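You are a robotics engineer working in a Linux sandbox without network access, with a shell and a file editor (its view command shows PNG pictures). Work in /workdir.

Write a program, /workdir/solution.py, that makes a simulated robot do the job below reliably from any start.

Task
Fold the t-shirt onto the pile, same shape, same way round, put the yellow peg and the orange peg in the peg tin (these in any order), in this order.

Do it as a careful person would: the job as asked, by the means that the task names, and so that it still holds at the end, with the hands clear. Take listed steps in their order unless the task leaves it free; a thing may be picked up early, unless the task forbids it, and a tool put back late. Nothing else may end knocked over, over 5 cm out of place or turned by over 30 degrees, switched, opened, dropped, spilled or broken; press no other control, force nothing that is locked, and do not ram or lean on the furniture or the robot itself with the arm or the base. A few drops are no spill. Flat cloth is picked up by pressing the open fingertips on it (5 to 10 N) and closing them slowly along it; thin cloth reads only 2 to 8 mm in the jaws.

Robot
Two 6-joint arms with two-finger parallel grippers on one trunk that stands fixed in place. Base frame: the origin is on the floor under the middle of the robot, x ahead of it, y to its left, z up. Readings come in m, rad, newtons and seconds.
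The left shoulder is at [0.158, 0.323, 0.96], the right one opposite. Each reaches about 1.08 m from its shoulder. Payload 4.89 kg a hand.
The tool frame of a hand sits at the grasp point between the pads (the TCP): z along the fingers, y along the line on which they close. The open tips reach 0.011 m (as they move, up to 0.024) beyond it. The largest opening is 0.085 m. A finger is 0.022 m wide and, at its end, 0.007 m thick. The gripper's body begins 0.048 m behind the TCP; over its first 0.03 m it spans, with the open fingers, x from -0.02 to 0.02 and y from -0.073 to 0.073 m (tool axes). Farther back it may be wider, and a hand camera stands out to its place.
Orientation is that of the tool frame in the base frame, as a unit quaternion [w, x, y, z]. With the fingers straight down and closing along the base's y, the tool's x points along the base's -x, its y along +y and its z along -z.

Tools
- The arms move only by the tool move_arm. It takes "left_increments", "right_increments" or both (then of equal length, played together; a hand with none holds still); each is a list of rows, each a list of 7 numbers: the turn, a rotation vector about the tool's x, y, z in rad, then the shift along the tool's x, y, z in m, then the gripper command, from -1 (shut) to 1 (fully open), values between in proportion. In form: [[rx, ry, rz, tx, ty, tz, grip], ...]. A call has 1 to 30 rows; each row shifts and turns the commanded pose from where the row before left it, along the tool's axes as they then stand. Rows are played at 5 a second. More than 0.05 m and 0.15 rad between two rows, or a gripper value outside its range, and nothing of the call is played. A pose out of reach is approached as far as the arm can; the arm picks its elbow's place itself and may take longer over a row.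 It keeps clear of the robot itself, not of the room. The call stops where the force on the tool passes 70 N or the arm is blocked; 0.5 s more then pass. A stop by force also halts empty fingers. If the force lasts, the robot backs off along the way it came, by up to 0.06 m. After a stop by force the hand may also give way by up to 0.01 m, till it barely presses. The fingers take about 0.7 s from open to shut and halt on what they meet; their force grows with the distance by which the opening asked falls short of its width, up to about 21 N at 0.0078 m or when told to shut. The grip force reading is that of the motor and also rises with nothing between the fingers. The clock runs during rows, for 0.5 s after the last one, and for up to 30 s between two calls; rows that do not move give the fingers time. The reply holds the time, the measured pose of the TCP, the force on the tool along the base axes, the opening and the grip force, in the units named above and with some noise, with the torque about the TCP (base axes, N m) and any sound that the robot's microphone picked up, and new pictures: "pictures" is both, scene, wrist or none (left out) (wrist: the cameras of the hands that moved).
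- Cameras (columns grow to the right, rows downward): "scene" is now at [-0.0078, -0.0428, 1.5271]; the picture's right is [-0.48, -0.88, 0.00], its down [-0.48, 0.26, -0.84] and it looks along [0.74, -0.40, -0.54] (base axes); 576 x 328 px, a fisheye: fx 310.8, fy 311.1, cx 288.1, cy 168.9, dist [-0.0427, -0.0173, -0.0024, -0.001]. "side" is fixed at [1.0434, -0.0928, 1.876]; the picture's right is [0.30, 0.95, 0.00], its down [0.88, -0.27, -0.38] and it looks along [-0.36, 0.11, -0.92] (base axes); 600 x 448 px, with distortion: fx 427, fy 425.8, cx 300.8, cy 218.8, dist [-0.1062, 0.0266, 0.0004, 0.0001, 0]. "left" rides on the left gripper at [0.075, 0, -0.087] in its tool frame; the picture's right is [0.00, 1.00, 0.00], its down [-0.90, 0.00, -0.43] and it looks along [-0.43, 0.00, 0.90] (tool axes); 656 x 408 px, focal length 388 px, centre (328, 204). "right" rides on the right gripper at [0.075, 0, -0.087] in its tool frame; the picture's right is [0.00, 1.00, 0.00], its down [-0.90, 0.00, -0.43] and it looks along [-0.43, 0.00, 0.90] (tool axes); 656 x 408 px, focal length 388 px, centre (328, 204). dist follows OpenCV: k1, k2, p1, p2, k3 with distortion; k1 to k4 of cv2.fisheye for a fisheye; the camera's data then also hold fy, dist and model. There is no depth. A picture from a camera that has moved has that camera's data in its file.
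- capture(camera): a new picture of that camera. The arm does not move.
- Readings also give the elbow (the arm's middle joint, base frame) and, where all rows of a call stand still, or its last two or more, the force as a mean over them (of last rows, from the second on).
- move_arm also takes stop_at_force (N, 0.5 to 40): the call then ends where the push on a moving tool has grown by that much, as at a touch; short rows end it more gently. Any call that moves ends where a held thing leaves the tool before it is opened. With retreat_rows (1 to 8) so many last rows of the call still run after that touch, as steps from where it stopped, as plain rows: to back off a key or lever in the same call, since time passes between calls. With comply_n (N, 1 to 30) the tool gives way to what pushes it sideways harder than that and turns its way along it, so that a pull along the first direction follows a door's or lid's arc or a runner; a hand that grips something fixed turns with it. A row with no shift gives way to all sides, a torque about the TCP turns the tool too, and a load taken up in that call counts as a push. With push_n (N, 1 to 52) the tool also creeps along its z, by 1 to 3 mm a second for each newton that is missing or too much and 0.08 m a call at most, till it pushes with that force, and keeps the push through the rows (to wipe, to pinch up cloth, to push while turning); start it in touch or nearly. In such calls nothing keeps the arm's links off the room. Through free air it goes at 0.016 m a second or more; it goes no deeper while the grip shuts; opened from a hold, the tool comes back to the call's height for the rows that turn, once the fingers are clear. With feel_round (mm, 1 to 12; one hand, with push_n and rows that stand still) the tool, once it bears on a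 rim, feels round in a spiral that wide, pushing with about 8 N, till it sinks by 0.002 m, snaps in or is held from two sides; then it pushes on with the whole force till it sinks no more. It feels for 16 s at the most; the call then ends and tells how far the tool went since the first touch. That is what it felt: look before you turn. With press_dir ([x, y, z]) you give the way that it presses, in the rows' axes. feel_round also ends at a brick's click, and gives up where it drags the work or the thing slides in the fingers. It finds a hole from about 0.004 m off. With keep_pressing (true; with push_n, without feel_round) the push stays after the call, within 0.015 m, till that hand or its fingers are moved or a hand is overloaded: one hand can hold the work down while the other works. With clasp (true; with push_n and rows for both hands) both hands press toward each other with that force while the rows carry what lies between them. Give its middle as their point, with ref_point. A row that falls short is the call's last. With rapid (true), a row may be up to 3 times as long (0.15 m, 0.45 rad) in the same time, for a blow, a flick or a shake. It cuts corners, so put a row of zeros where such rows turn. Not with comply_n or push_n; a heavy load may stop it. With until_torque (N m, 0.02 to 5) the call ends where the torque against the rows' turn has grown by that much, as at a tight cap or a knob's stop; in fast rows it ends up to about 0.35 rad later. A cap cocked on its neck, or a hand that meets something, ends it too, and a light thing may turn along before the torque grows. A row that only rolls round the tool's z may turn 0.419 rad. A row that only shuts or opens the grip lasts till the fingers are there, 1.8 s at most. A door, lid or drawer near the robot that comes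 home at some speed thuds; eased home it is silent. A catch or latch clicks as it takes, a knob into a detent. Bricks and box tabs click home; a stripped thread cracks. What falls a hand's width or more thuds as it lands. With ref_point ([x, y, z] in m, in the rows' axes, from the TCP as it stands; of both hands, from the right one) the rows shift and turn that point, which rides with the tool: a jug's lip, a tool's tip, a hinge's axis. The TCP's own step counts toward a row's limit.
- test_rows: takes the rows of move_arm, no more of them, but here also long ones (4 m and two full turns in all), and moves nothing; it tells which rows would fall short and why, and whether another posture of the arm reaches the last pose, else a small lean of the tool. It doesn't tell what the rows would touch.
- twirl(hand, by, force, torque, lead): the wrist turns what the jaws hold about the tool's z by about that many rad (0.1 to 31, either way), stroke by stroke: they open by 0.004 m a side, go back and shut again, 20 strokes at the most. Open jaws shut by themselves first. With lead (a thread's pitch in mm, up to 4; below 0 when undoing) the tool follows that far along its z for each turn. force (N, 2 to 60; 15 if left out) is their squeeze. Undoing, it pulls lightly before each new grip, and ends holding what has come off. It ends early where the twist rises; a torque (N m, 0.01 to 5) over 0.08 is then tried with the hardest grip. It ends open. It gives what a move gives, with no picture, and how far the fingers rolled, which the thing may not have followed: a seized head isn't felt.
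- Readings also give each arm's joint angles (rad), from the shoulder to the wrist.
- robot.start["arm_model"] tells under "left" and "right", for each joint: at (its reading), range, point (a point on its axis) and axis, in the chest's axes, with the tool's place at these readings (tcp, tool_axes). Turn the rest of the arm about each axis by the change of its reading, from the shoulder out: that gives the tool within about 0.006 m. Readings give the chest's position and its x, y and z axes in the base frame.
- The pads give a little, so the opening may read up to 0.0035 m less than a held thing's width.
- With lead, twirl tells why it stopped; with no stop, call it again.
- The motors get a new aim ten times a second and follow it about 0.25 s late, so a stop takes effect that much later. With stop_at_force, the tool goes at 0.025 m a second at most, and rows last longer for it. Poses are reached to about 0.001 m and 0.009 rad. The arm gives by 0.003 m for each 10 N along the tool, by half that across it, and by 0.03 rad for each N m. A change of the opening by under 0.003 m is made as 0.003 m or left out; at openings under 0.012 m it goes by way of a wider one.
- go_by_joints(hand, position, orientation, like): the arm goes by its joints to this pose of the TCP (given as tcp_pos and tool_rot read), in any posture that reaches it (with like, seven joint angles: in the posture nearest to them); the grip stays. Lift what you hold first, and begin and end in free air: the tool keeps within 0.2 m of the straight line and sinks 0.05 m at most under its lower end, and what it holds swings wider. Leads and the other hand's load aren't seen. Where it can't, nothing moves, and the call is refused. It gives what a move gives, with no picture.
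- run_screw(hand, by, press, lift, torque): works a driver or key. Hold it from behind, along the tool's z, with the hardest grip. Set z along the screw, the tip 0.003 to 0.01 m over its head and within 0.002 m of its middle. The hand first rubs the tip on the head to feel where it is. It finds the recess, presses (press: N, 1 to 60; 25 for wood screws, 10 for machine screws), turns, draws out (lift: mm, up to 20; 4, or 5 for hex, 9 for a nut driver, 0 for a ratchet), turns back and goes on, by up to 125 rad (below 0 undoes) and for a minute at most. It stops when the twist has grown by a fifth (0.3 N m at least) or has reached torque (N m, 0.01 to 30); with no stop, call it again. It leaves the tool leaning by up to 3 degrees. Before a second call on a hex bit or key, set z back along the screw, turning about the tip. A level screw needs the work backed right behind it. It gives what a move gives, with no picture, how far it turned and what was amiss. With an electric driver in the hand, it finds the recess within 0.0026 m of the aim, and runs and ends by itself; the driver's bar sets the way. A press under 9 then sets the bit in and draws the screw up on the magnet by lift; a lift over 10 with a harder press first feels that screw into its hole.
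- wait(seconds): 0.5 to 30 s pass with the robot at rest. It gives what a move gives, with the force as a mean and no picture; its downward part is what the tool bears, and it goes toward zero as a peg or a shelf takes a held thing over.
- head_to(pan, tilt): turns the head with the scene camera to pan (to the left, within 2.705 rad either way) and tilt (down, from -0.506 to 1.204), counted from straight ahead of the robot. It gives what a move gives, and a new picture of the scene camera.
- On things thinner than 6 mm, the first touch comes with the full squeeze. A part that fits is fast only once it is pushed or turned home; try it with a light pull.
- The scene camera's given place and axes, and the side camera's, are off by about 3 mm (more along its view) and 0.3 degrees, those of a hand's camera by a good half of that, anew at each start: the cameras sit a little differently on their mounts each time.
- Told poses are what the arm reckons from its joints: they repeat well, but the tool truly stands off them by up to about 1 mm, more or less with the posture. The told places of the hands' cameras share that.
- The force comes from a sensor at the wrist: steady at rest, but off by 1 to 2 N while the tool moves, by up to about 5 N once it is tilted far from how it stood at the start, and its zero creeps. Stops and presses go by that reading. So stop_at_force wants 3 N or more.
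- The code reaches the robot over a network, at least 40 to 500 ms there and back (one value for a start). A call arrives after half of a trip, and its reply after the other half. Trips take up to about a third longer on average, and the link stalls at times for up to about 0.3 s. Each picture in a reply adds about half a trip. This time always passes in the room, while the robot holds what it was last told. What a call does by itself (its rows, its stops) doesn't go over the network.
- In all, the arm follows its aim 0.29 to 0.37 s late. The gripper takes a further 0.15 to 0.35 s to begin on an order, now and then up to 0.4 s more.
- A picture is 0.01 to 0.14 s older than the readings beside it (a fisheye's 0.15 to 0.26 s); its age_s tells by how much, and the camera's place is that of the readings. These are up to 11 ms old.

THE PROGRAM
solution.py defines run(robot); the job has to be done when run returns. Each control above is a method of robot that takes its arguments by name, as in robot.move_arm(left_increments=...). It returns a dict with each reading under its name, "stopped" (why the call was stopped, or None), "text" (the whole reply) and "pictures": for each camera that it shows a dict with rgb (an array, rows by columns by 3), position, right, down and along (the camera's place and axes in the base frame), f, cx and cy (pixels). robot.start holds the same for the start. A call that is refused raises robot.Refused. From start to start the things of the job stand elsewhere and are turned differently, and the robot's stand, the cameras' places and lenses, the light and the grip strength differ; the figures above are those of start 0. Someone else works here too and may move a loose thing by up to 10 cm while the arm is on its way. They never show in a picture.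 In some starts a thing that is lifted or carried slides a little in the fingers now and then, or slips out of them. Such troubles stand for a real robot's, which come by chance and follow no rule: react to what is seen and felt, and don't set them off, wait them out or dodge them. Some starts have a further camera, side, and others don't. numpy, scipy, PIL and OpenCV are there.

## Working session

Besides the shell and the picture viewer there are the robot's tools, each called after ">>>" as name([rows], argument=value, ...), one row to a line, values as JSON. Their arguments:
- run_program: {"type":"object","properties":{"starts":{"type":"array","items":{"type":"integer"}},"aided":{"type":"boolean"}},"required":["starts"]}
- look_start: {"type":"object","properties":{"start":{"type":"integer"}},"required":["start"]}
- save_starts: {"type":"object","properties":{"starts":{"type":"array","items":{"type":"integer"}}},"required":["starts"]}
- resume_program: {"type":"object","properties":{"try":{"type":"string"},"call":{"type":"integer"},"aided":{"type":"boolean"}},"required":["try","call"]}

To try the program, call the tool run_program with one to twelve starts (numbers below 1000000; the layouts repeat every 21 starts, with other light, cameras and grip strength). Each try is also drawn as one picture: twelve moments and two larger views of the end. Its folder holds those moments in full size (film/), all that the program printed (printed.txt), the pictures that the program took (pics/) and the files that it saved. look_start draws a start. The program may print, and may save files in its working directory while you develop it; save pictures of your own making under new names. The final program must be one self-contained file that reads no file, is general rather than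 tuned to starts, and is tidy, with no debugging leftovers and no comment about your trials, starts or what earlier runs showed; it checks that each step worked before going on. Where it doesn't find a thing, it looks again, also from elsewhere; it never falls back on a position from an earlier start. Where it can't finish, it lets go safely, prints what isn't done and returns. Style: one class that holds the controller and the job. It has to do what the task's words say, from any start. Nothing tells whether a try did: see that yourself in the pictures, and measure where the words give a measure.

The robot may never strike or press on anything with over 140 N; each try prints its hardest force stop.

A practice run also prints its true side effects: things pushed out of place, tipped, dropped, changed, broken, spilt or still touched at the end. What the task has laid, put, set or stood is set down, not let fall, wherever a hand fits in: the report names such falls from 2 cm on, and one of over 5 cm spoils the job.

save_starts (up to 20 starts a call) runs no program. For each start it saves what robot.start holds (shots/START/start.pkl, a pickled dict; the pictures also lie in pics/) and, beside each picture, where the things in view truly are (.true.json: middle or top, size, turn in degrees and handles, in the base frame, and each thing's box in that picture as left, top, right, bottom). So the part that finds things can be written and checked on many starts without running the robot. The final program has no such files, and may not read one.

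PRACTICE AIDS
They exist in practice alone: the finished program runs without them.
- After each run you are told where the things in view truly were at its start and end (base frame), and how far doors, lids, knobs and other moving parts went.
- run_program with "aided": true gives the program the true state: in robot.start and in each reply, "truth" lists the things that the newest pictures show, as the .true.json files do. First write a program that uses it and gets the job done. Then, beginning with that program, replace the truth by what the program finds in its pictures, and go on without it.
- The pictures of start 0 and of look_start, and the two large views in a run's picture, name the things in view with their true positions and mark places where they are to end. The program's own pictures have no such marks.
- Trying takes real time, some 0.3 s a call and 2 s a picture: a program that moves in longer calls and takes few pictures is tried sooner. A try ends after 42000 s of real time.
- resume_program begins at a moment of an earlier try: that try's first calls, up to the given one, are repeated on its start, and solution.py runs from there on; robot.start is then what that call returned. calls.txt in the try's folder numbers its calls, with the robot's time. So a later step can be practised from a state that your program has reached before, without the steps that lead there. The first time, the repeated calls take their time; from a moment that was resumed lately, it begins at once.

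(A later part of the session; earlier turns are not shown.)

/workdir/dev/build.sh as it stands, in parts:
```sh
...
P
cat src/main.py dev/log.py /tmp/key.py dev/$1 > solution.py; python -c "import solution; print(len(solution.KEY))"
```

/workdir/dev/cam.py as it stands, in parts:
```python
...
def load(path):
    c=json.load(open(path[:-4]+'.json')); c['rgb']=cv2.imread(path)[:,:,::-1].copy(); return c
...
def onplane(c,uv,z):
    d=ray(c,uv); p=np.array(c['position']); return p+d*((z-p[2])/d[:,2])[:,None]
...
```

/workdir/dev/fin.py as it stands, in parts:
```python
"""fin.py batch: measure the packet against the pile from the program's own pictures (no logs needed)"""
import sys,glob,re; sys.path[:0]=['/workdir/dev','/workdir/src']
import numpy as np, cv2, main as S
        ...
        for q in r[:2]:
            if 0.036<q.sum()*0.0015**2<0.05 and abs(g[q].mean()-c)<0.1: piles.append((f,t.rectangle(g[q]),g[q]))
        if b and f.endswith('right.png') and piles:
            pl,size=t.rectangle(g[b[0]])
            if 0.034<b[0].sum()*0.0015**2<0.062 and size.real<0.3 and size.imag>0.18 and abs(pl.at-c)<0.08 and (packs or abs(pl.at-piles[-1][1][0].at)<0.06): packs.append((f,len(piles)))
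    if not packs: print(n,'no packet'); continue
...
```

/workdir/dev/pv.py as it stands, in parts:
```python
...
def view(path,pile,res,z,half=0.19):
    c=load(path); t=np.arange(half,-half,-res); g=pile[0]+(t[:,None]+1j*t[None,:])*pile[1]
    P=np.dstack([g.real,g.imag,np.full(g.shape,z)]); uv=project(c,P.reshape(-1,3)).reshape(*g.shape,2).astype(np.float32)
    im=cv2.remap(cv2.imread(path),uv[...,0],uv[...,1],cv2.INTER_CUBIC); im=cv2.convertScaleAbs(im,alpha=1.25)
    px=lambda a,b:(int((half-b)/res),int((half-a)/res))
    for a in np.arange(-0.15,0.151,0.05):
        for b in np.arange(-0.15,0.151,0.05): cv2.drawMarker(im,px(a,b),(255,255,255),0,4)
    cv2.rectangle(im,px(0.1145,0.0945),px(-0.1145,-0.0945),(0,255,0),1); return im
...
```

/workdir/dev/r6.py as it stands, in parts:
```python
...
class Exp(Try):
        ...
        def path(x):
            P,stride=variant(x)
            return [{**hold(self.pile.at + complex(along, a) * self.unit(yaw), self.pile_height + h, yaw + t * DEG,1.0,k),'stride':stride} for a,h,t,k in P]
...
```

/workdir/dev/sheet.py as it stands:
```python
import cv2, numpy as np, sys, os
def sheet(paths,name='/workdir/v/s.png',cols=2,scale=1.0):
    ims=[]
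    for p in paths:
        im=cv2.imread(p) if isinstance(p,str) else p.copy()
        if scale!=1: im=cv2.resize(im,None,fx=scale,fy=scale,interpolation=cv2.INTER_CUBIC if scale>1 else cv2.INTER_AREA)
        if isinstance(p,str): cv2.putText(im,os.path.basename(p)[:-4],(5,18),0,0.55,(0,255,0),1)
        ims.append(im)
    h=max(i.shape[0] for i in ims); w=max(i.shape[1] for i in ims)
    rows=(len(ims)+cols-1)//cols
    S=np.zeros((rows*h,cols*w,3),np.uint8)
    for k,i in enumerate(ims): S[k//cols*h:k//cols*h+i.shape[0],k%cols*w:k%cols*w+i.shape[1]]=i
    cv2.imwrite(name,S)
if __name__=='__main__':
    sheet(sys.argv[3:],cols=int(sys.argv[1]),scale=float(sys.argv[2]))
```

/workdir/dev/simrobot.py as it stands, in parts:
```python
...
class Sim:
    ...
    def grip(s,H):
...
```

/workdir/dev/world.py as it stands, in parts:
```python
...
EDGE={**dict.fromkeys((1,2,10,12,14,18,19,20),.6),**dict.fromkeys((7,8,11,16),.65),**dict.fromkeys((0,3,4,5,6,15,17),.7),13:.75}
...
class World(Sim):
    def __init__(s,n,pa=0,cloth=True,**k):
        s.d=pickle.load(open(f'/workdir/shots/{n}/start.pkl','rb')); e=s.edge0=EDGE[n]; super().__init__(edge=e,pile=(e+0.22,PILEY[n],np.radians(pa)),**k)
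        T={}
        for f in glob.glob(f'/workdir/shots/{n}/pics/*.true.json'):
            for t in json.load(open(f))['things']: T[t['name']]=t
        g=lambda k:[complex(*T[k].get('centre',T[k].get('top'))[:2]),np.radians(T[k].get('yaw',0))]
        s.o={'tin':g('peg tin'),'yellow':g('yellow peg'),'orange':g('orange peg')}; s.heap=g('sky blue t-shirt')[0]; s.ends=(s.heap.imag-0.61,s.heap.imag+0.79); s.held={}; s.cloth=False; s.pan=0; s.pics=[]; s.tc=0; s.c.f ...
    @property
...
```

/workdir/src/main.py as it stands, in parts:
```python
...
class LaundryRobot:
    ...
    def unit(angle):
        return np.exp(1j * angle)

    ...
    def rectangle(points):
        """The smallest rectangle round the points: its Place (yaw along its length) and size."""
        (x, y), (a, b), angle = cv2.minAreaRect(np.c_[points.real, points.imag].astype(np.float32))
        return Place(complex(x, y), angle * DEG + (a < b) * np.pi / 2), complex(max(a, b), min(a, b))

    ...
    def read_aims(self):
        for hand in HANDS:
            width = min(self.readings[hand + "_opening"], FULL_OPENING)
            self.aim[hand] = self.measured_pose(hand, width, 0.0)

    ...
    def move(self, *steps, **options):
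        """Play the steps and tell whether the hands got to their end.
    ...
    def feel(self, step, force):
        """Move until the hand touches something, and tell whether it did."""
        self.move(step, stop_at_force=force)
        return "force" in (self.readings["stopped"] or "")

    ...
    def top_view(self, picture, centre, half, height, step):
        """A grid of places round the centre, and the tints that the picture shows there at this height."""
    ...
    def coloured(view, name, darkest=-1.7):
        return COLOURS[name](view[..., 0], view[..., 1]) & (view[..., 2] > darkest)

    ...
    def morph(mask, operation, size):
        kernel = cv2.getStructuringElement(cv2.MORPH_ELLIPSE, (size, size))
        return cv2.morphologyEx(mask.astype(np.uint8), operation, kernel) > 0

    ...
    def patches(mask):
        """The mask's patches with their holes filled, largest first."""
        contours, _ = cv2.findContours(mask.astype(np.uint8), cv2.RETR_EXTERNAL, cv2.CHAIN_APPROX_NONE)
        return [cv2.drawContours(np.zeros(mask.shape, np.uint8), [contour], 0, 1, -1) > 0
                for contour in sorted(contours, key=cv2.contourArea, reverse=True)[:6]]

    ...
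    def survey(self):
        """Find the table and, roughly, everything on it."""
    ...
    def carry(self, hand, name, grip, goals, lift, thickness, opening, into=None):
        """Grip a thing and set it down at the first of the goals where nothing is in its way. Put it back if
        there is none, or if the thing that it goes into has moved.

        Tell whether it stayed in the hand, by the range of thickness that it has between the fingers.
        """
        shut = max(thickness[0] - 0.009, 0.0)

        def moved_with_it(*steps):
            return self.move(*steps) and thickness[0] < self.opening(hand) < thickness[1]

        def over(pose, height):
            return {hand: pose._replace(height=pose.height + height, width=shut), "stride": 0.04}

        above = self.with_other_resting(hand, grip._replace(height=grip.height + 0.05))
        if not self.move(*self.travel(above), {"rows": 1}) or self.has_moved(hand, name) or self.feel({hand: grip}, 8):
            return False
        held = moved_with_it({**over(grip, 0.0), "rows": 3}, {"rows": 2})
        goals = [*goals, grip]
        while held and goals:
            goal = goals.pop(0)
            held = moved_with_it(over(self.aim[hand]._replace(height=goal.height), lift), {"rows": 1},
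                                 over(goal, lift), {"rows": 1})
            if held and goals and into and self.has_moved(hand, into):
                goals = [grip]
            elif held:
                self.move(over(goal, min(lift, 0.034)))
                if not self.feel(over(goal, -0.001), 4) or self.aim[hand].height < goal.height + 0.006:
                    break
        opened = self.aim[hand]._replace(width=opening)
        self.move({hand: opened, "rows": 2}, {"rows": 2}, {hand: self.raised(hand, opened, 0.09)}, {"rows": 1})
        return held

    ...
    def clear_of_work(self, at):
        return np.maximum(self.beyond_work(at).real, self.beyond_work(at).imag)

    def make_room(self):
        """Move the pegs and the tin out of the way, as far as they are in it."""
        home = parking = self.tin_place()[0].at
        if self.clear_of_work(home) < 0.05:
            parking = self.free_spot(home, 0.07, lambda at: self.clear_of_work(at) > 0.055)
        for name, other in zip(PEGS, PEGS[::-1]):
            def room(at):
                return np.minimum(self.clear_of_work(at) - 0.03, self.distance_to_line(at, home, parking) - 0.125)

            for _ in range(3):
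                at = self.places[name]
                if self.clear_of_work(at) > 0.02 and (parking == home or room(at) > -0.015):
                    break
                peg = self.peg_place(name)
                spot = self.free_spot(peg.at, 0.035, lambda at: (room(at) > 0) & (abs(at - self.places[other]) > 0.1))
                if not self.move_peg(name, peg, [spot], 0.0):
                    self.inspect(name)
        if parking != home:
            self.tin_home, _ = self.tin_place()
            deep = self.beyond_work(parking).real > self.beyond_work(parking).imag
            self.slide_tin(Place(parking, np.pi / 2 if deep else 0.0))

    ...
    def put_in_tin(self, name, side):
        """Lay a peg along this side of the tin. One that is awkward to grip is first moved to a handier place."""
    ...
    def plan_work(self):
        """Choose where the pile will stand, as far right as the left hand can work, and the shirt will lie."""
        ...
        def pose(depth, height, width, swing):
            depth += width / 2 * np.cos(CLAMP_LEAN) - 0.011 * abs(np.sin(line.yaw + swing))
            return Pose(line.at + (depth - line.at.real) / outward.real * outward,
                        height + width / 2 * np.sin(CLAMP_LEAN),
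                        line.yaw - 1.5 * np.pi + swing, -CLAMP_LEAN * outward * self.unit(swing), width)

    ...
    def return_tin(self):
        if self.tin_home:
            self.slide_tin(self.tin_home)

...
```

View /workdir/v/s.png

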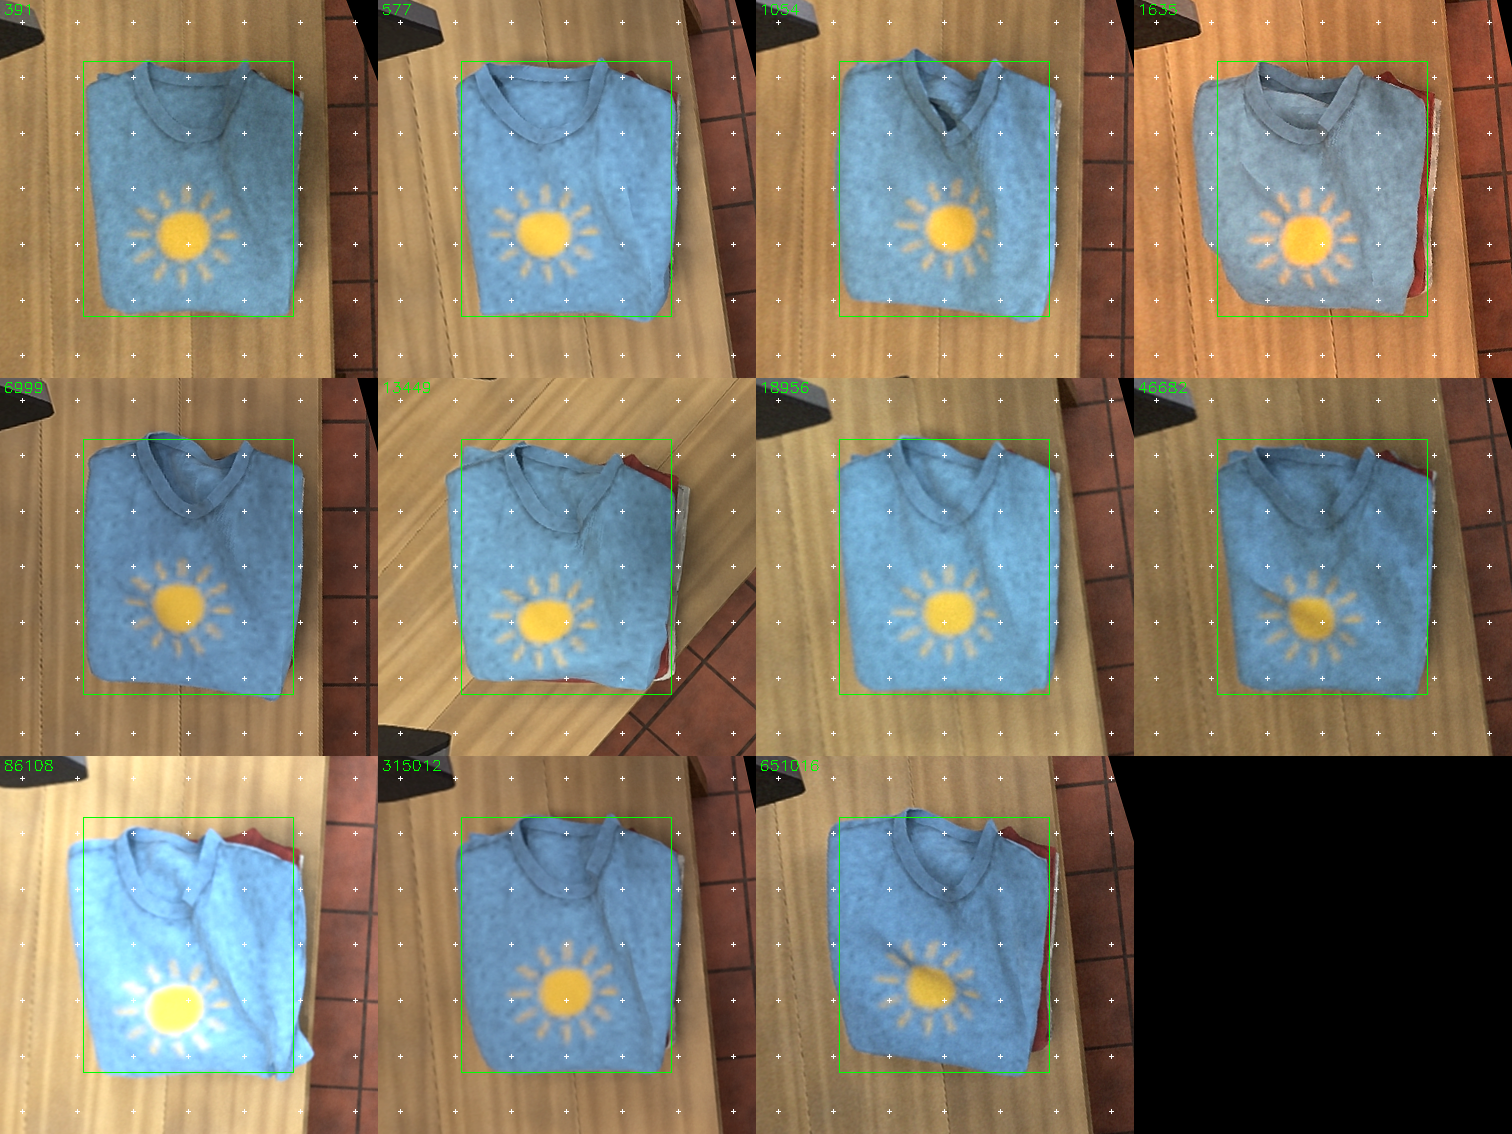

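View /workdir/v/last.png

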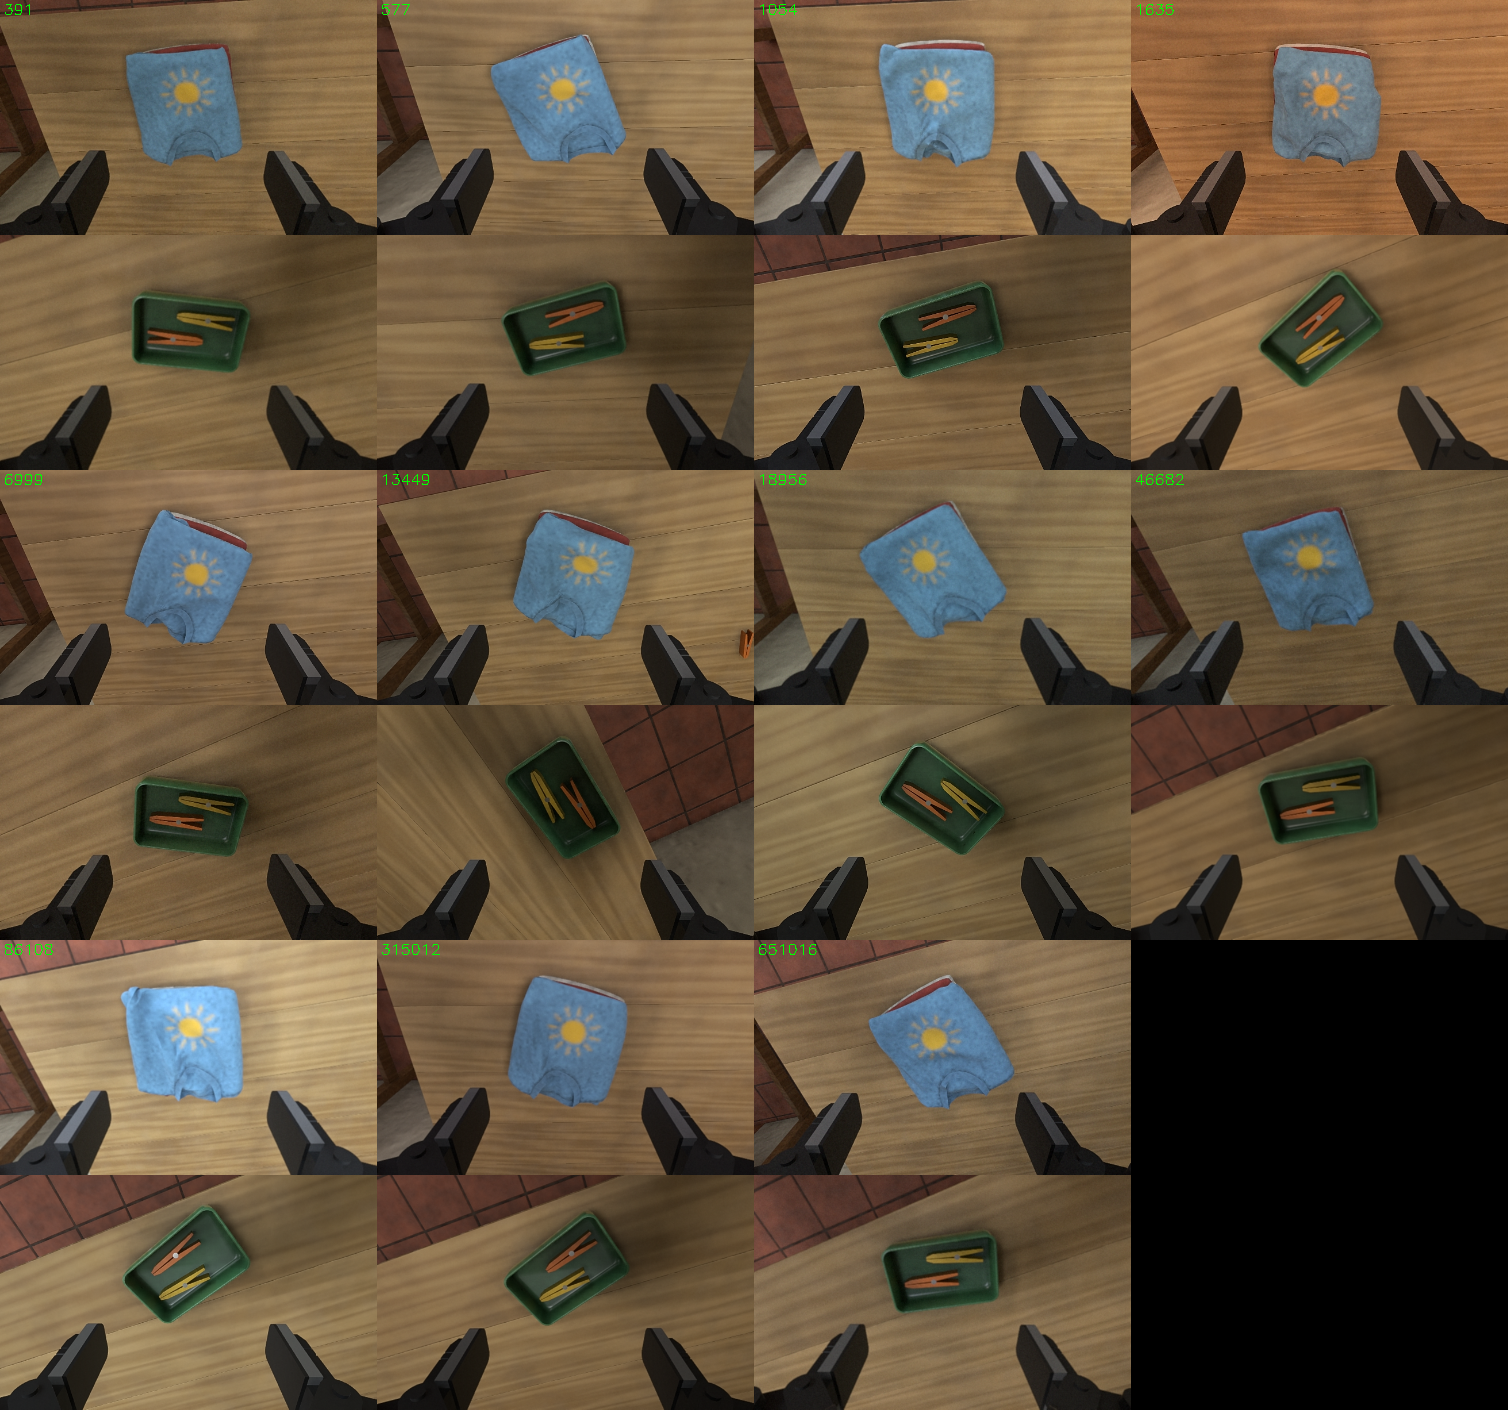

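View /workdir/runs/022_start848497/film.png

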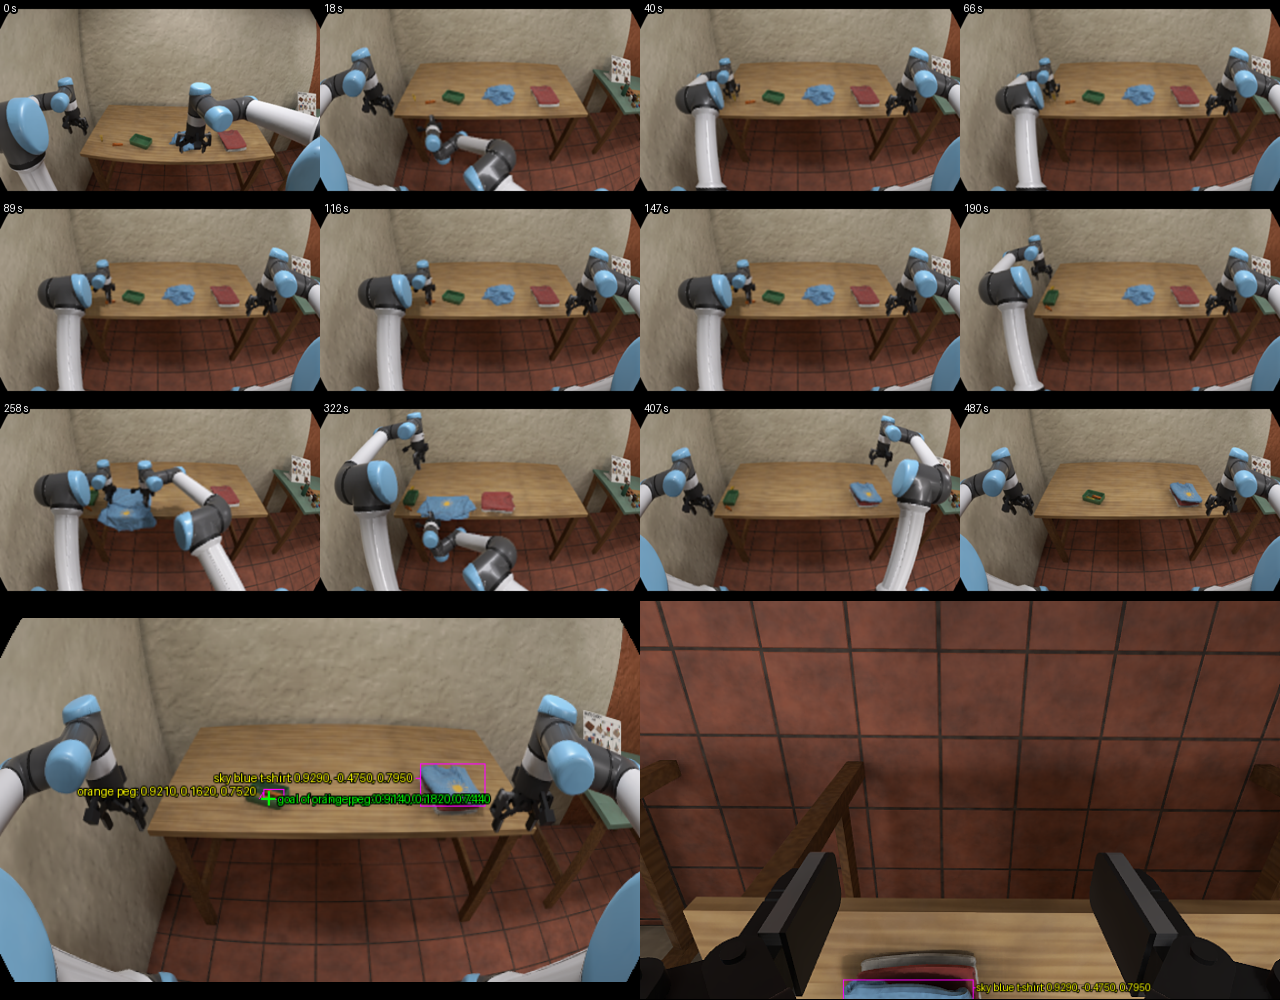

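```bash
cd /workdir; ls -ld --time-style=full-iso runs/022_* runs/021_start1 runs/019_start105 runs/019_start924019 | awk '{print $7,$9}'; head -5 runs/022_start848497/calls.txt | cut -c1-220; sed -n 12,100p runs/022_start848497/calls.txt | cut -c1-140; ls runs/022_start848497/pics/*.png | xargs -n1 basename | tr '\n' ' '
```

```text
23:39:47.327972929 runs/019_start105
23:37:59.355968983 runs/019_start924019
02:31:32.104349561 runs/021_start1
04:26:02.492600668 runs/022_start1054
04:18:56.216585088 runs/022_start13449
04:13:35.652573371 runs/022_start1635
04:20:52.912589353 runs/022_start18956
04:28:41.300606472 runs/022_start315012
04:29:19.096607854 runs/022_start391
04:22:09.284592144 runs/022_start46682
04:18:52.076584936 runs/022_start577
04:16:55.480580675 runs/022_start651016
04:26:59.848602764 runs/022_start6999
04:34:09.016618450 runs/022_start848497
04:21:32.912590815 runs/022_start86108
1 1.5 s move_arm
2 3.0 s head_to
3 4.6 s head_to
4 7.9 s move_arm
5 10.5 s move_arm
12 28.9 s move_arm
13 31.8 s move_arm
14 32.1 s capture
15 34.3 s move_arm
16 34.6 s capture
17 36.9 s move_arm
18 37.2 s capture
19 40.4 s move_arm
20 43.0 s move_arm
21 45.8 s move_arm
22 47.0 s move_arm
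23 49.4 s move_arm
24 52.0 s move_arm
25 53.2 s move_arm
26 55.8 s move_arm
27 58.4 s move_arm
28 60.3 s move_arm
29 60.6 s capture
30 62.9 s move_arm
31 63.2 s capture
32 66.4 s move_arm
33 69.1 s move_arm
34 71.7 s move_arm
35 72.9 s move_arm
36 75.3 s move_arm
37 78.0 s move_arm
38 80.0 s move_arm
39 80.3 s capture
40 83.0 s move_arm
41 83.3 s capture
42 86.5 s move_arm
43 89.1 s move_arm
44 93.3 s move_arm
45 94.7 s move_arm
46 96.5 s move_arm
47 100.7 s move_arm
48 102.0 s move_arm
49 104.3 s move_arm
50 106.9 s move_arm
51 109.2 s move_arm
52 109.5 s capture
53 112.1 s move_arm
54 112.5 s capture
55 115.7 s move_arm
56 118.3 s move_arm
57 122.5 s move_arm
58 123.7 s move_arm
59 125.6 s move_arm
60 129.8 s move_arm
61 131.0 s move_arm
62 133.4 s move_arm
63 136.0 s move_arm
64 138.2 s move_arm
65 138.6 s capture
66 141.2 s move_arm
67 141.6 s capture
68 144.7 s move_arm
69 147.3 s move_arm
70 151.5 s move_arm
71 152.8 s move_arm
72 154.6 s move_arm
73 158.8 s move_arm
74 160.1 s move_arm
75 162.5 s move_arm
76 165.1 s move_arm
77 167.2 s move_arm
78 167.6 s capture
79 169.2 s move_arm
80 169.6 s capture
81 172.2 s move_arm
82 172.5 s capture
83 175.7 s move_arm
84 178.5 s move_arm
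85 182.2 s move_arm
86 183.4 s move_arm
87 184.7 s move_arm
88 187.3 s move_arm
89 189.5 s move_arm
90 189.9 s capture
91 192.4 s move_arm
92 192.7 s capture
93 195.7 s move_arm
94 196.0 s capture
95 197.8 s move_arm
96 211.7 s move_arm
97 215.0 s move_arm
98 218.5 s move_arm
99 220.5 s move_arm
100 223.3 s move_arm
000_left.png 000_right.png 000_scene.png 000_side.png 002_scene.png 003_scene.png 012_right.png 018_left.png 021_left.png 023_left.png 038_left.png 040_left.png 051_left.png 053_left.png 069_left.png 071_left.png 086_left.png 088_left.png 102_left.png 104_left.png 106_left.png 116_left.png 118_right.png 120_right.png 129_left.png 137_left.png 145_right.png 150_right.png 155_right.png 159_right.png 164_right.png 166_left.png 193_right.png 198_right.png 202_right.png 207_right.png 209_left.png 211_left.png 220_left.png 222_left.png 224_left.png 226_left.png 230_left.png 236_left.png 238_left.png 240_left.png 242_left.png 246_left.png 252_left.png 
```

```bash
cd /workdir; P=runs/022_start848497/pics; python dev/sheet.py 4 0.58 $P/021_left.png $P/023_left.png $P/038_left.png $P/040_left.png $P/051_left.png $P/053_left.png $P/069_left.png $P/071_left.png $P/086_left.png $P/088_left.png $P/102_left.png $P/106_left.png $P/116_left.png $P/129_left.png $P/137_left.png $P/166_left.png $P/164_right.png $P/193_right.png $P/207_right.png $P/252_left.png; for d in runs/022_* runs/019_start1063; do echo $d $(awk '{printf "%s", ($4=="capture")?"|":"m"}' $d/calls.txt | cut -c1-110); done
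```

```text
runs/022_start1054 mmmmmmmmm|mmm|m|m|mmmmmmm|m|mmmmmmm|m|m|mmmmmmm|m|m|mmmmmm|mmmmmm|mmmmmm|mmm|mmm|mmm|mmm|m|mmmmmmmmmm|mmm|mmm|
runs/022_start13449 mmmmmm|m|mmmmmm|mmm|m|m|mmmmmmm|m|mmmmmmm|m|m|mmmmmmm|m|m|mmmmmm|mmmmmm|mmmmmm|mmm|mmm|m|mmmmmmmmmm|mmm|mmm|m|
runs/022_start1635 mmmmmmmmm|mmm|m|m|mmmmmmm|m|m|mmmmmmm|m|m|mmmmmm|mmmmmm|mmmmmm|mmm|mmm|mmm|m|mmmmmmmmmm|mmm|mmm|m|m|mmmmmmm|m|
runs/022_start18956 mmmmmmmmm|mmm|m|m|mmmmmmm|m|m|mmmmmmm|m|m|mmmmmm|mmmmmm|mmmmmm|mmm|mmm|mmm|mmm|m|mmmmmmmmmm|mmm|mmm|mmm|mmm|m|
runs/022_start315012 mmmmmmmmm|mmm|m|m|mmmmmmm|m|m|mmmmmmm|m|m|mmmmmm|mmmmmm|mmmmmm|mmm|mmm|mmm|mmm|m|mmmmmmmmmmmmmmmmmmmmmmm|mmm|m
runs/022_start391 mmmmmm|m|mmmmmm|mmm|m|m|mmmmmmm|m|mmmmmmmmmm|m|mmmmmmmmmm|m|mmmmmmmmmm|m|m|mmmmmmm|m|m|mmmmmm|mmmmmm|mmmmmm|mm
runs/022_start46682 mmmmmmmmm|mmm|m|m|mmmmmmm|m|m|mmmmmmm|m|m|mmmmmm|mmmmmm|mmmmmm|mmm|mmm|mmm|m|mmmmmmmmmm|mmm|mmm|mmm|mmm|m|m|mm
runs/022_start577 mmmmmmmmm|mmm|m|m|mmmmmm|mmmmmm|mmmmmm|mmm|mmm|mmm|mmm|m|mmmmmmmmmmmmmmmmmmmmmmm|mmm|mmm|mmm|mmm|m|m|m|mmm|mmm
runs/022_start651016 mmmmmmmmm|mmm|m|m|mmmmmmm|m|mmmmmmm|m|m|mmmmmmm|m|m|mmmmmm|mmmmmm|mmmmmm|mmm|mmm|mmm|m|mmmmmmmmmm|mmm|mmm|mmm|
runs/022_start6999 mmmmmmmmm|mmm|m|m|mmmmmmm|m|mmmmmmm|m|m|mmmmmmm|m|m|mmmmmm|mmmmmm|mmmmmm|mmm|mmm|mmm|mmm|m|mmmmmmmmmmmmmmmmmmm
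runs/022_start848497 mmmmmmmmm|mmm|m|m|mmmmmmmmmm|m|mmmmmmm|m|mmmmmmmmmm|m|mmmmmmmmmm|m|mmmmmmmmmm|m|m|mmmmmmm|m|m|mmmmmm|mmmmmm|mm
runs/022_start86108 mmmmmmmmm|mmm|m|m|mmmmmmm|m|m|mmmmmmm|m|m|mmmmmm|mmmmmm|mmmmmm|mmm|mmm|mmm|m|mmmmmmmmmm|mmm|mmm|mmm|m|m|mmmmmm
runs/019_start1063 mmmmmm|m|mmmmmm|mmm|m|mmmmmm|mmmmmm|m|mmmmmm|m|m|mmmmmm|mmmmmm|mmmmmm|mmm|mmm|mmm|mmm|m|mmmmmmmmmmmmmm|mmm|mmm
```

View /workdir/v/s.png

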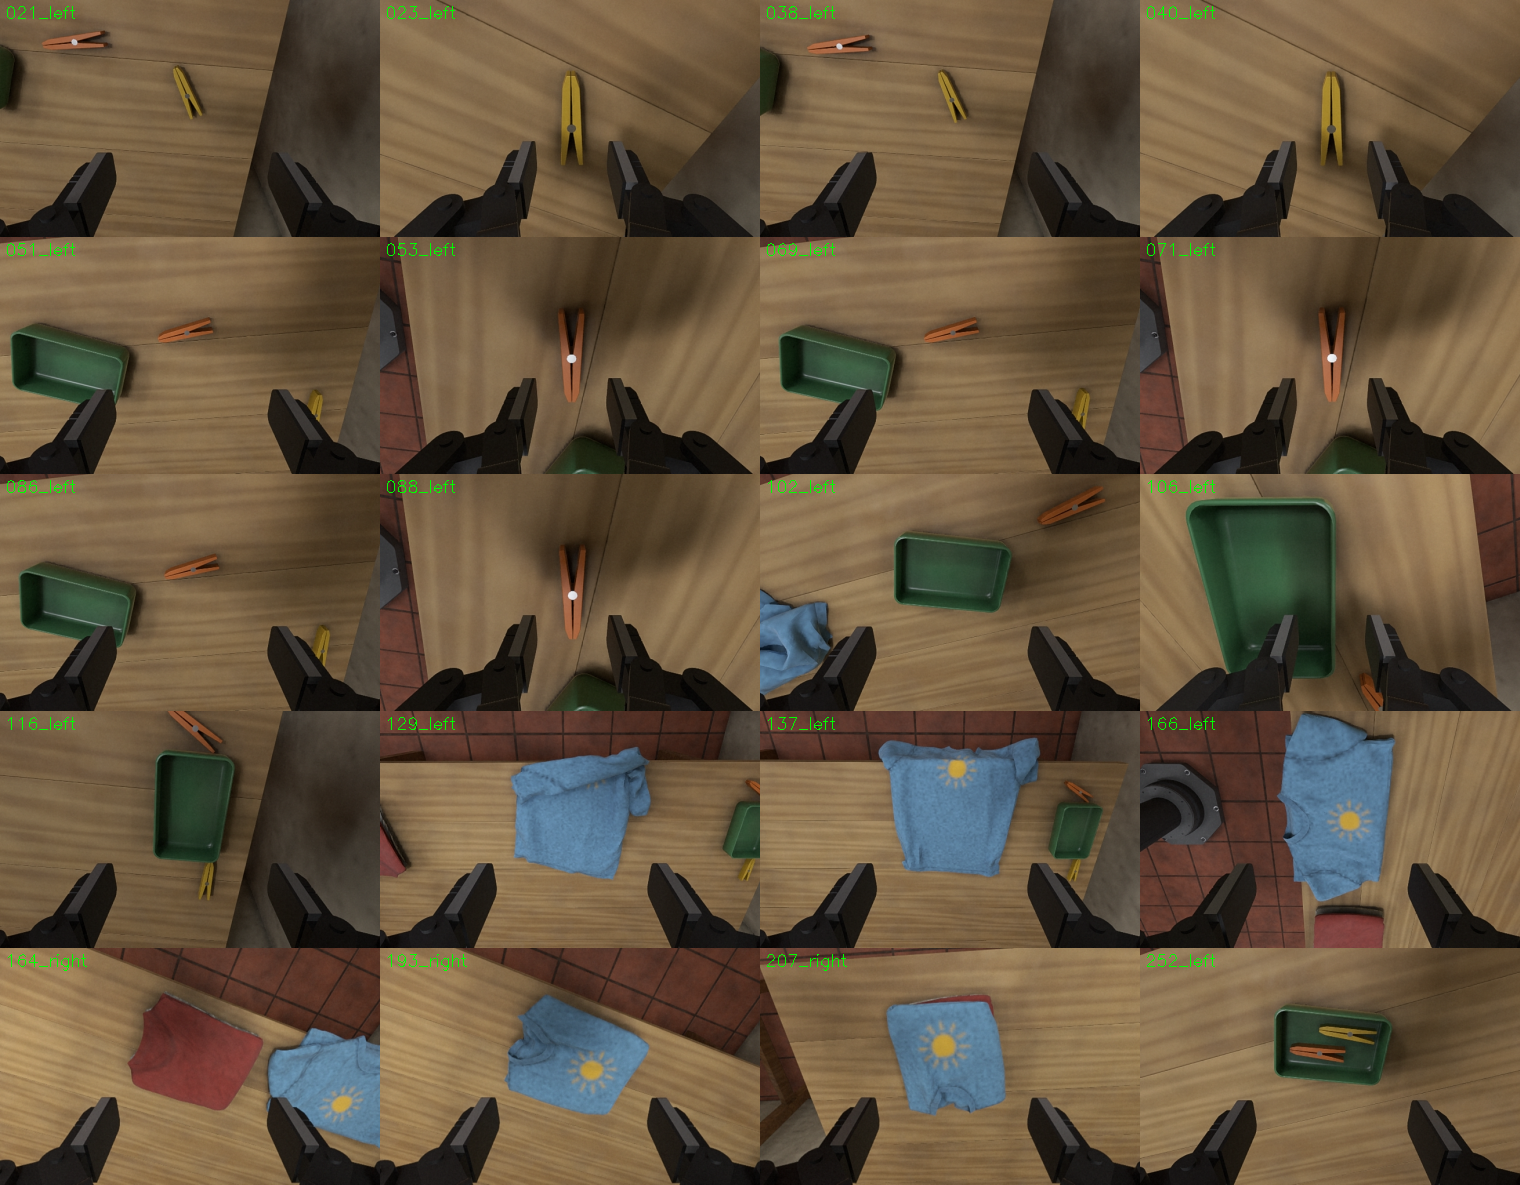

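```bash
cd /workdir; cat > /tmp/d9.py <<'E'
import sys; sys.path[:0]=['/workdir/dev','/workdir/src']
from world import *; import main as S
for n in sorted(EDGE):
    r=World(n,0); out=[]
    class T(S.LaundryRobot):
        def measure_table(s): s.origin=complex(r.edge0); s.inward=1+0j; s.read_aims()
        def carry(s,hand,name,grip,goals,*a):
            g=goals[0]; d=abs(g.lean/s.unit(g.yaw)-grip.lean/s.unit(grip.yaw)); out.append(f'{name[:3]}{"*" if a[-1]=="tin" else ""} {d/S.DEG:.0f}'); return super().carry(hand,name,grip,goals,*a)
    t=T(r); t.survey(); t.plan_work(); t.measure_table(); t.make_room(); t.return_tin(); t.put_in_tin('yellow peg',1); t.put_in_tin('orange peg',-1); print(n,' | '.join(out),flush=True)
E
timeout 300 python /tmp/d9.py; python dev/fin.py 019 | cut -c1-64
```

```text
0 yel 0 | ora 0 | tin 0 | tin 0 | yel* 0 | ora* 0
1 yel 0 | tin 0 | tin 0 | yel* 0 | ora 0 | ora* 0
2 yel 0 | ora 0 | tin 0 | tin 0 | yel* 0 | ora* 0
3 yel 0 | ora 0 | tin 0 | tin 0 | yel* 0 | ora* 0
4 yel 0 | ora 0 | tin 0 | tin 0 | yel* 0 | ora* 0
5 ora 0 | tin 0 | tin 0 | yel* 0 | ora* 0
6 yel 0 | ora 0 | tin 0 | tin 0 | yel* 2 | ora* 6
7 ora 0 | tin 0 | tin 0 | yel 0 | yel* 0 | ora* 0
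8 ora 0 | tin 0 | tin 0 | yel 0 | yel* 0 | ora* 0
10 yel* 0 | ora* 0
11 ora 0 | tin 0 | tin 0 | yel* 0 | ora* 0
12 yel 0 | ora 0 | tin 0 | tin 0 | yel* 0 | ora* 0
13 yel 14 | ora 24 | tin 0 | tin 0 | yel* 0 | ora 0 | ora* 0
14 ora 0 | tin 0 | tin 0 | yel* 0 | ora* 0
15 yel 0 | ora 0 | tin 0 | tin 0 | yel* 0 | ora* 0
16 yel 0 | ora 0 | tin 0 | tin 0 | yel* 0 | ora* 0
17 yel 0 | ora 0 | yel* 0 | ora* 0
18 yel 0 | tin 0 | tin 0 | yel* 0 | ora* 0
19 ora 0 | tin 0 | tin 0 | yel* 0 | ora* 0
20 ora 0 | tin 0 | tin 0 | yel* 0 | ora* 0
          xmin  xmax  ymin  ymax   len   wid    px    py  fill p
     105  -117   113   -99   104   230   203   -46     5    88  
     114  -112   121  -105    98   233   203   -41    -2    89  
     217  -116   125  -100    99   241   199   -34     8    88  
    1063  -129    98  -114    90   227   205   -57   -15    89  
    2101  -121   116   -98    91   237   189   -45    16    87  
    3161  -121   116  -103    92   236   195   -44     2    89  
   42002  -113   126   -92   109   239   202   -39    18    84  
   84015  -116   119   -93    95   236   189   -40    21    88  
  357017  -116   120  -101    96   236   197   -42     8    89  
  630003  -123   107  -100    93   230   193   -52     7    87  
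  777005  -124   116  -108    97   240   205   -49    -2    87  
  924019  -115   117   -97   101   232   198   -43     9    87  
    mean  -119   116  -101    97   235   198   -44     6    88  
```

```bash
cd /workdir; python - <<'E'
p='src/main.py'; s=open(p).read()
def sub(a,b):
    global s
    assert s.count(a)==1,(s.count(a),a); s=s.replace(a,b)
sub('''        """Grip a thing and set it down at the first of the goals where nothing is in its way. Put it back if
        there is none, or if the thing that it goes into has moved.
''','''        """Grip a thing and set it down at the first of the goals where nothing is in its way. What goes
        into another thing is put back if that has moved or has no room.
''')
sub('''            return {hand: pose._replace(height=pose.height + height, width=shut), "stride": 0.04}

''','''            return {hand: pose._replace(height=pose.height + height, width=shut), "stride": 0.04}

        def lowered_onto(goal):
            """Tilted since it was gripped, the thing touches down early, with its end."""
            tilt = abs(goal.lean / self.unit(goal.yaw) - grip.lean / self.unit(grip.yaw))
            self.move(over(goal, min(lift, 0.034)))
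            return not self.feel(over(goal, -0.001), 4) or self.aim[hand].height < goal.height + 0.006 + 0.04 * tilt

''')
sub("        goals = [*goals, grip]\n","        goals = [*goals, grip] if into else list(goals)\n")
sub('''            elif held:
                self.move(over(goal, min(lift, 0.034)))
                if not self.feel(over(goal, -0.001), 4) or self.aim[hand].height < goal.height + 0.006:
                    break
''','''            elif held and lowered_onto(goal):
                break
''')
sub('''            for _ in range(3):
                at = self.places[name]
                if self.clear_of_work(at) > 0.02 and (parking == home or room(at) > -0.015):
                    break
''','''            for tries_left in range(5, -1, -1):
                at = self.places[name]
                if self.clear_of_work(at) > 0.02 and (parking == home or room(at) > -0.015):
                    break
                if not tries_left:
                    raise RuntimeError(f"the {name} would not go out of the way")
''')
open(p,'w').write(s)
E
awk 'length>120' src/main.py; diff src/main_022.py src/main.py; timeout 300 python /tmp/d9.py | tr '\n' ';'; sed -i 's/abs(pl.at-c)<0.08/abs(pl.at-c)<0.11/; s/abs(g\[q\].mean()-c)<0.1:/abs(g[q].mean()-c)<0.13:/' dev/fin.py; python dev/fin.py 022 | grep -E '848497|xmin|1635'; for n in 86108 1635 18956 13449; do ls runs/022_start$n/pics/*_left.png | xargs -n1 basename | tr '\n' ' '; echo; done
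```

```text
491,492c491,492
<         """Grip a thing and set it down at the first of the goals where nothing is in its way. Put it back if
<         there is none, or if the thing that it goes into has moved.
---
>         """Grip a thing and set it down at the first of the goals where nothing is in its way. What goes
>         into another thing is put back if that has moved or has no room.
503a504,509
>         def lowered_onto(goal):
>             """Tilted since it was gripped, the thing touches down early, with its end."""
>             tilt = abs(goal.lean / self.unit(goal.yaw) - grip.lean / self.unit(grip.yaw))
>             self.move(over(goal, min(lift, 0.034)))
>             return not self.feel(over(goal, -0.001), 4) or self.aim[hand].height < goal.height + 0.006 + 0.04 * tilt
> 
508c514
<         goals = [*goals, grip]
---
>         goals = [*goals, grip] if into else list(goals)
515,518c521,522
<             elif held:
<                 self.move(over(goal, min(lift, 0.034)))
<                 if not self.feel(over(goal, -0.001), 4) or self.aim[hand].height < goal.height + 0.006:
<                     break
---
>             elif held and lowered_onto(goal):
>                 break
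604c608
<             for _ in range(3):
---
>             for tries_left in range(5, -1, -1):
607a612,613
>                 if not tries_left:
>                     raise RuntimeError(f"the {name} would not go out of the way")
0 yel 0 | ora 0 | tin 0 | tin 0 | yel* 0 | ora* 0;1 yel 0 | tin 0 | tin 0 | yel* 0 | ora 0 | ora* 0;2 yel 0 | ora 0 | tin 0 | tin 0 | yel* 0 | ora* 0;3 yel 0 | ora 0 | tin 0 | tin 0 | yel* 0 | ora* 0;4 yel 0 | ora 0 | tin 0 | tin 0 | yel* 0 | ora* 0;5 ora 0 | tin 0 | tin 0 | yel* 0 | ora* 0;6 yel 0 | ora 0 | tin 0 | tin 0 | yel* 2 | ora* 6;7 ora 0 | tin 0 | tin 0 | yel 0 | yel* 0 | ora* 0;8 ora 0 | tin 0 | tin 0 | yel 0 | yel* 0 | ora* 0;10 yel* 0 | ora* 0;11 ora 0 | tin 0 | tin 0 | yel* 0 | ora* 0;12 yel 0 | ora 0 | tin 0 | tin 0 | yel* 0 | ora* 0;13 yel 14 | ora 24 | tin 0 | tin 0 | yel* 0 | ora 0 | ora* 0;14 ora 0 | tin 0 | tin 0 | yel* 0 | ora* 0;15 yel 0 | ora 0 | tin 0 | tin 0 | yel* 0 | ora* 0;16 yel 0 | ora 0 | tin 0 | tin 0 | yel* 0 | ora* 0;17 yel 0 | ora 0 | yel* 0 | ora* 0;18 yel 0 | tin 0 | tin 0 | yel* 0 | ora* 0;19 ora 0 | tin 0 | tin 0 | yel* 0 | ora* 0;20 ora 0 | tin 0 | tin 0 | yel* 0 | ora* 0;          xmin  xmax  ymin  ymax   len   wid    px    py  fill pileL pileW
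    1635  -112   114   -91   118   227   209   -47    16    86   218   187 097_right 113_right 122_right
848497 no packet
000_left.png 017_left.png 020_left.png 022_left.png 033_left.png 035_left.png 038_left.png 048_left.png 062_left.png 072_left.png 098_left.png 129_left.png 131_left.png 140_left.png 143_left.png 145_left.png 147_left.png 156_left.png 158_left.png 160_left.png 165_left.png 170_left.png 172_left.png 174_left.png 176_left.png 181_left.png 185_left.png 191_left.png 
000_left.png 017_left.png 020_left.png 022_left.png 033_left.png 036_left.png 038_left.png 049_left.png 099_left.png 124_left.png 127_left.png 136_left.png 138_left.png 140_left.png 142_left.png 147_left.png 152_left.png 154_left.png 157_left.png 159_left.png 164_left.png 169_left.png 
000_left.png 017_left.png 020_left.png 022_left.png 033_left.png 035_left.png 038_left.png 048_left.png 103_left.png 137_left.png 140_left.png 149_left.png 151_left.png 153_left.png 155_left.png 160_left.png 165_left.png 167_left.png 169_left.png 171_left.png 176_left.png 181_left.png 
000_left.png 114_left.png 
```

```bash
cd /workdir; cat > /tmp/m1.py <<'E'
import sys,glob; sys.path[:0]=['/workdir/dev','/workdir/src']
import numpy as np, cv2, main as S
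from cam import load, onplane; from pv import view; from sheet import sheet
class T(S.LaundryRobot):
    def __init__(s): s.table_z=0.74; s.places={}; s.origin=0j; s.inward=1+0j
def pic(f): return {k:np.array(v) if isinstance(v,list) else v for k,v in load(f).items()}
t=T(); P='/workdir/runs/022_start848497/pics/'; p=pic(P+'164_right.png'); c=complex(*onplane(p,[[328,190]],0.77)[0][:2])
g,v=t.top_view(p,c,0.25,0.03,0.0015); q=t.patches(t.morph(t.morph(t.coloured(v,'pile')&(g.real>0.75),cv2.MORPH_CLOSE,5),cv2.MORPH_OPEN,5))[0]
(at,yaw),size=t.rectangle(g[q]); loc=(g[q]-at)/t.unit(yaw); mid=loc.real[abs(loc.imag)<0.02]; yaw+=0 if mid.max()+mid.min()<0 else np.pi
f=P+'193_right.png'; g,v=t.top_view(pic(f),at,0.2,0.055,0.001); cl=t.patches(t.morph(t.coloured(v,'shirt'),cv2.MORPH_OPEN,5))[0]; L=(g[cl]-at)/t.unit(yaw)*1000
print(size,L.real.min(),L.real.max(),L.imag.min(),L.imag.max())
ims=[view(f,(at,t.unit(yaw)),0.0009,0.797,0.17)]
for n,k in (('022_start86108','098'),('022_start1635','099'),('022_start18956','103'),('022_start848497','166'),('022_start13449','114')):
    im=cv2.resize(cv2.imread(f'/workdir/runs/{n}/pics/{k}_left.png'),None,fx=0.85,fy=0.85); cv2.putText(im,n,(3,14),0,0.5,(0,255,0),1); ims.append(im)
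sheet(ims,cols=3)
E
python /tmp/m1.py
```

```text
(0.21350513398647308+0.1820673942565918j) -115.03759441191124 113.725732244907 -101.73159010744168 91.70523252133518
```

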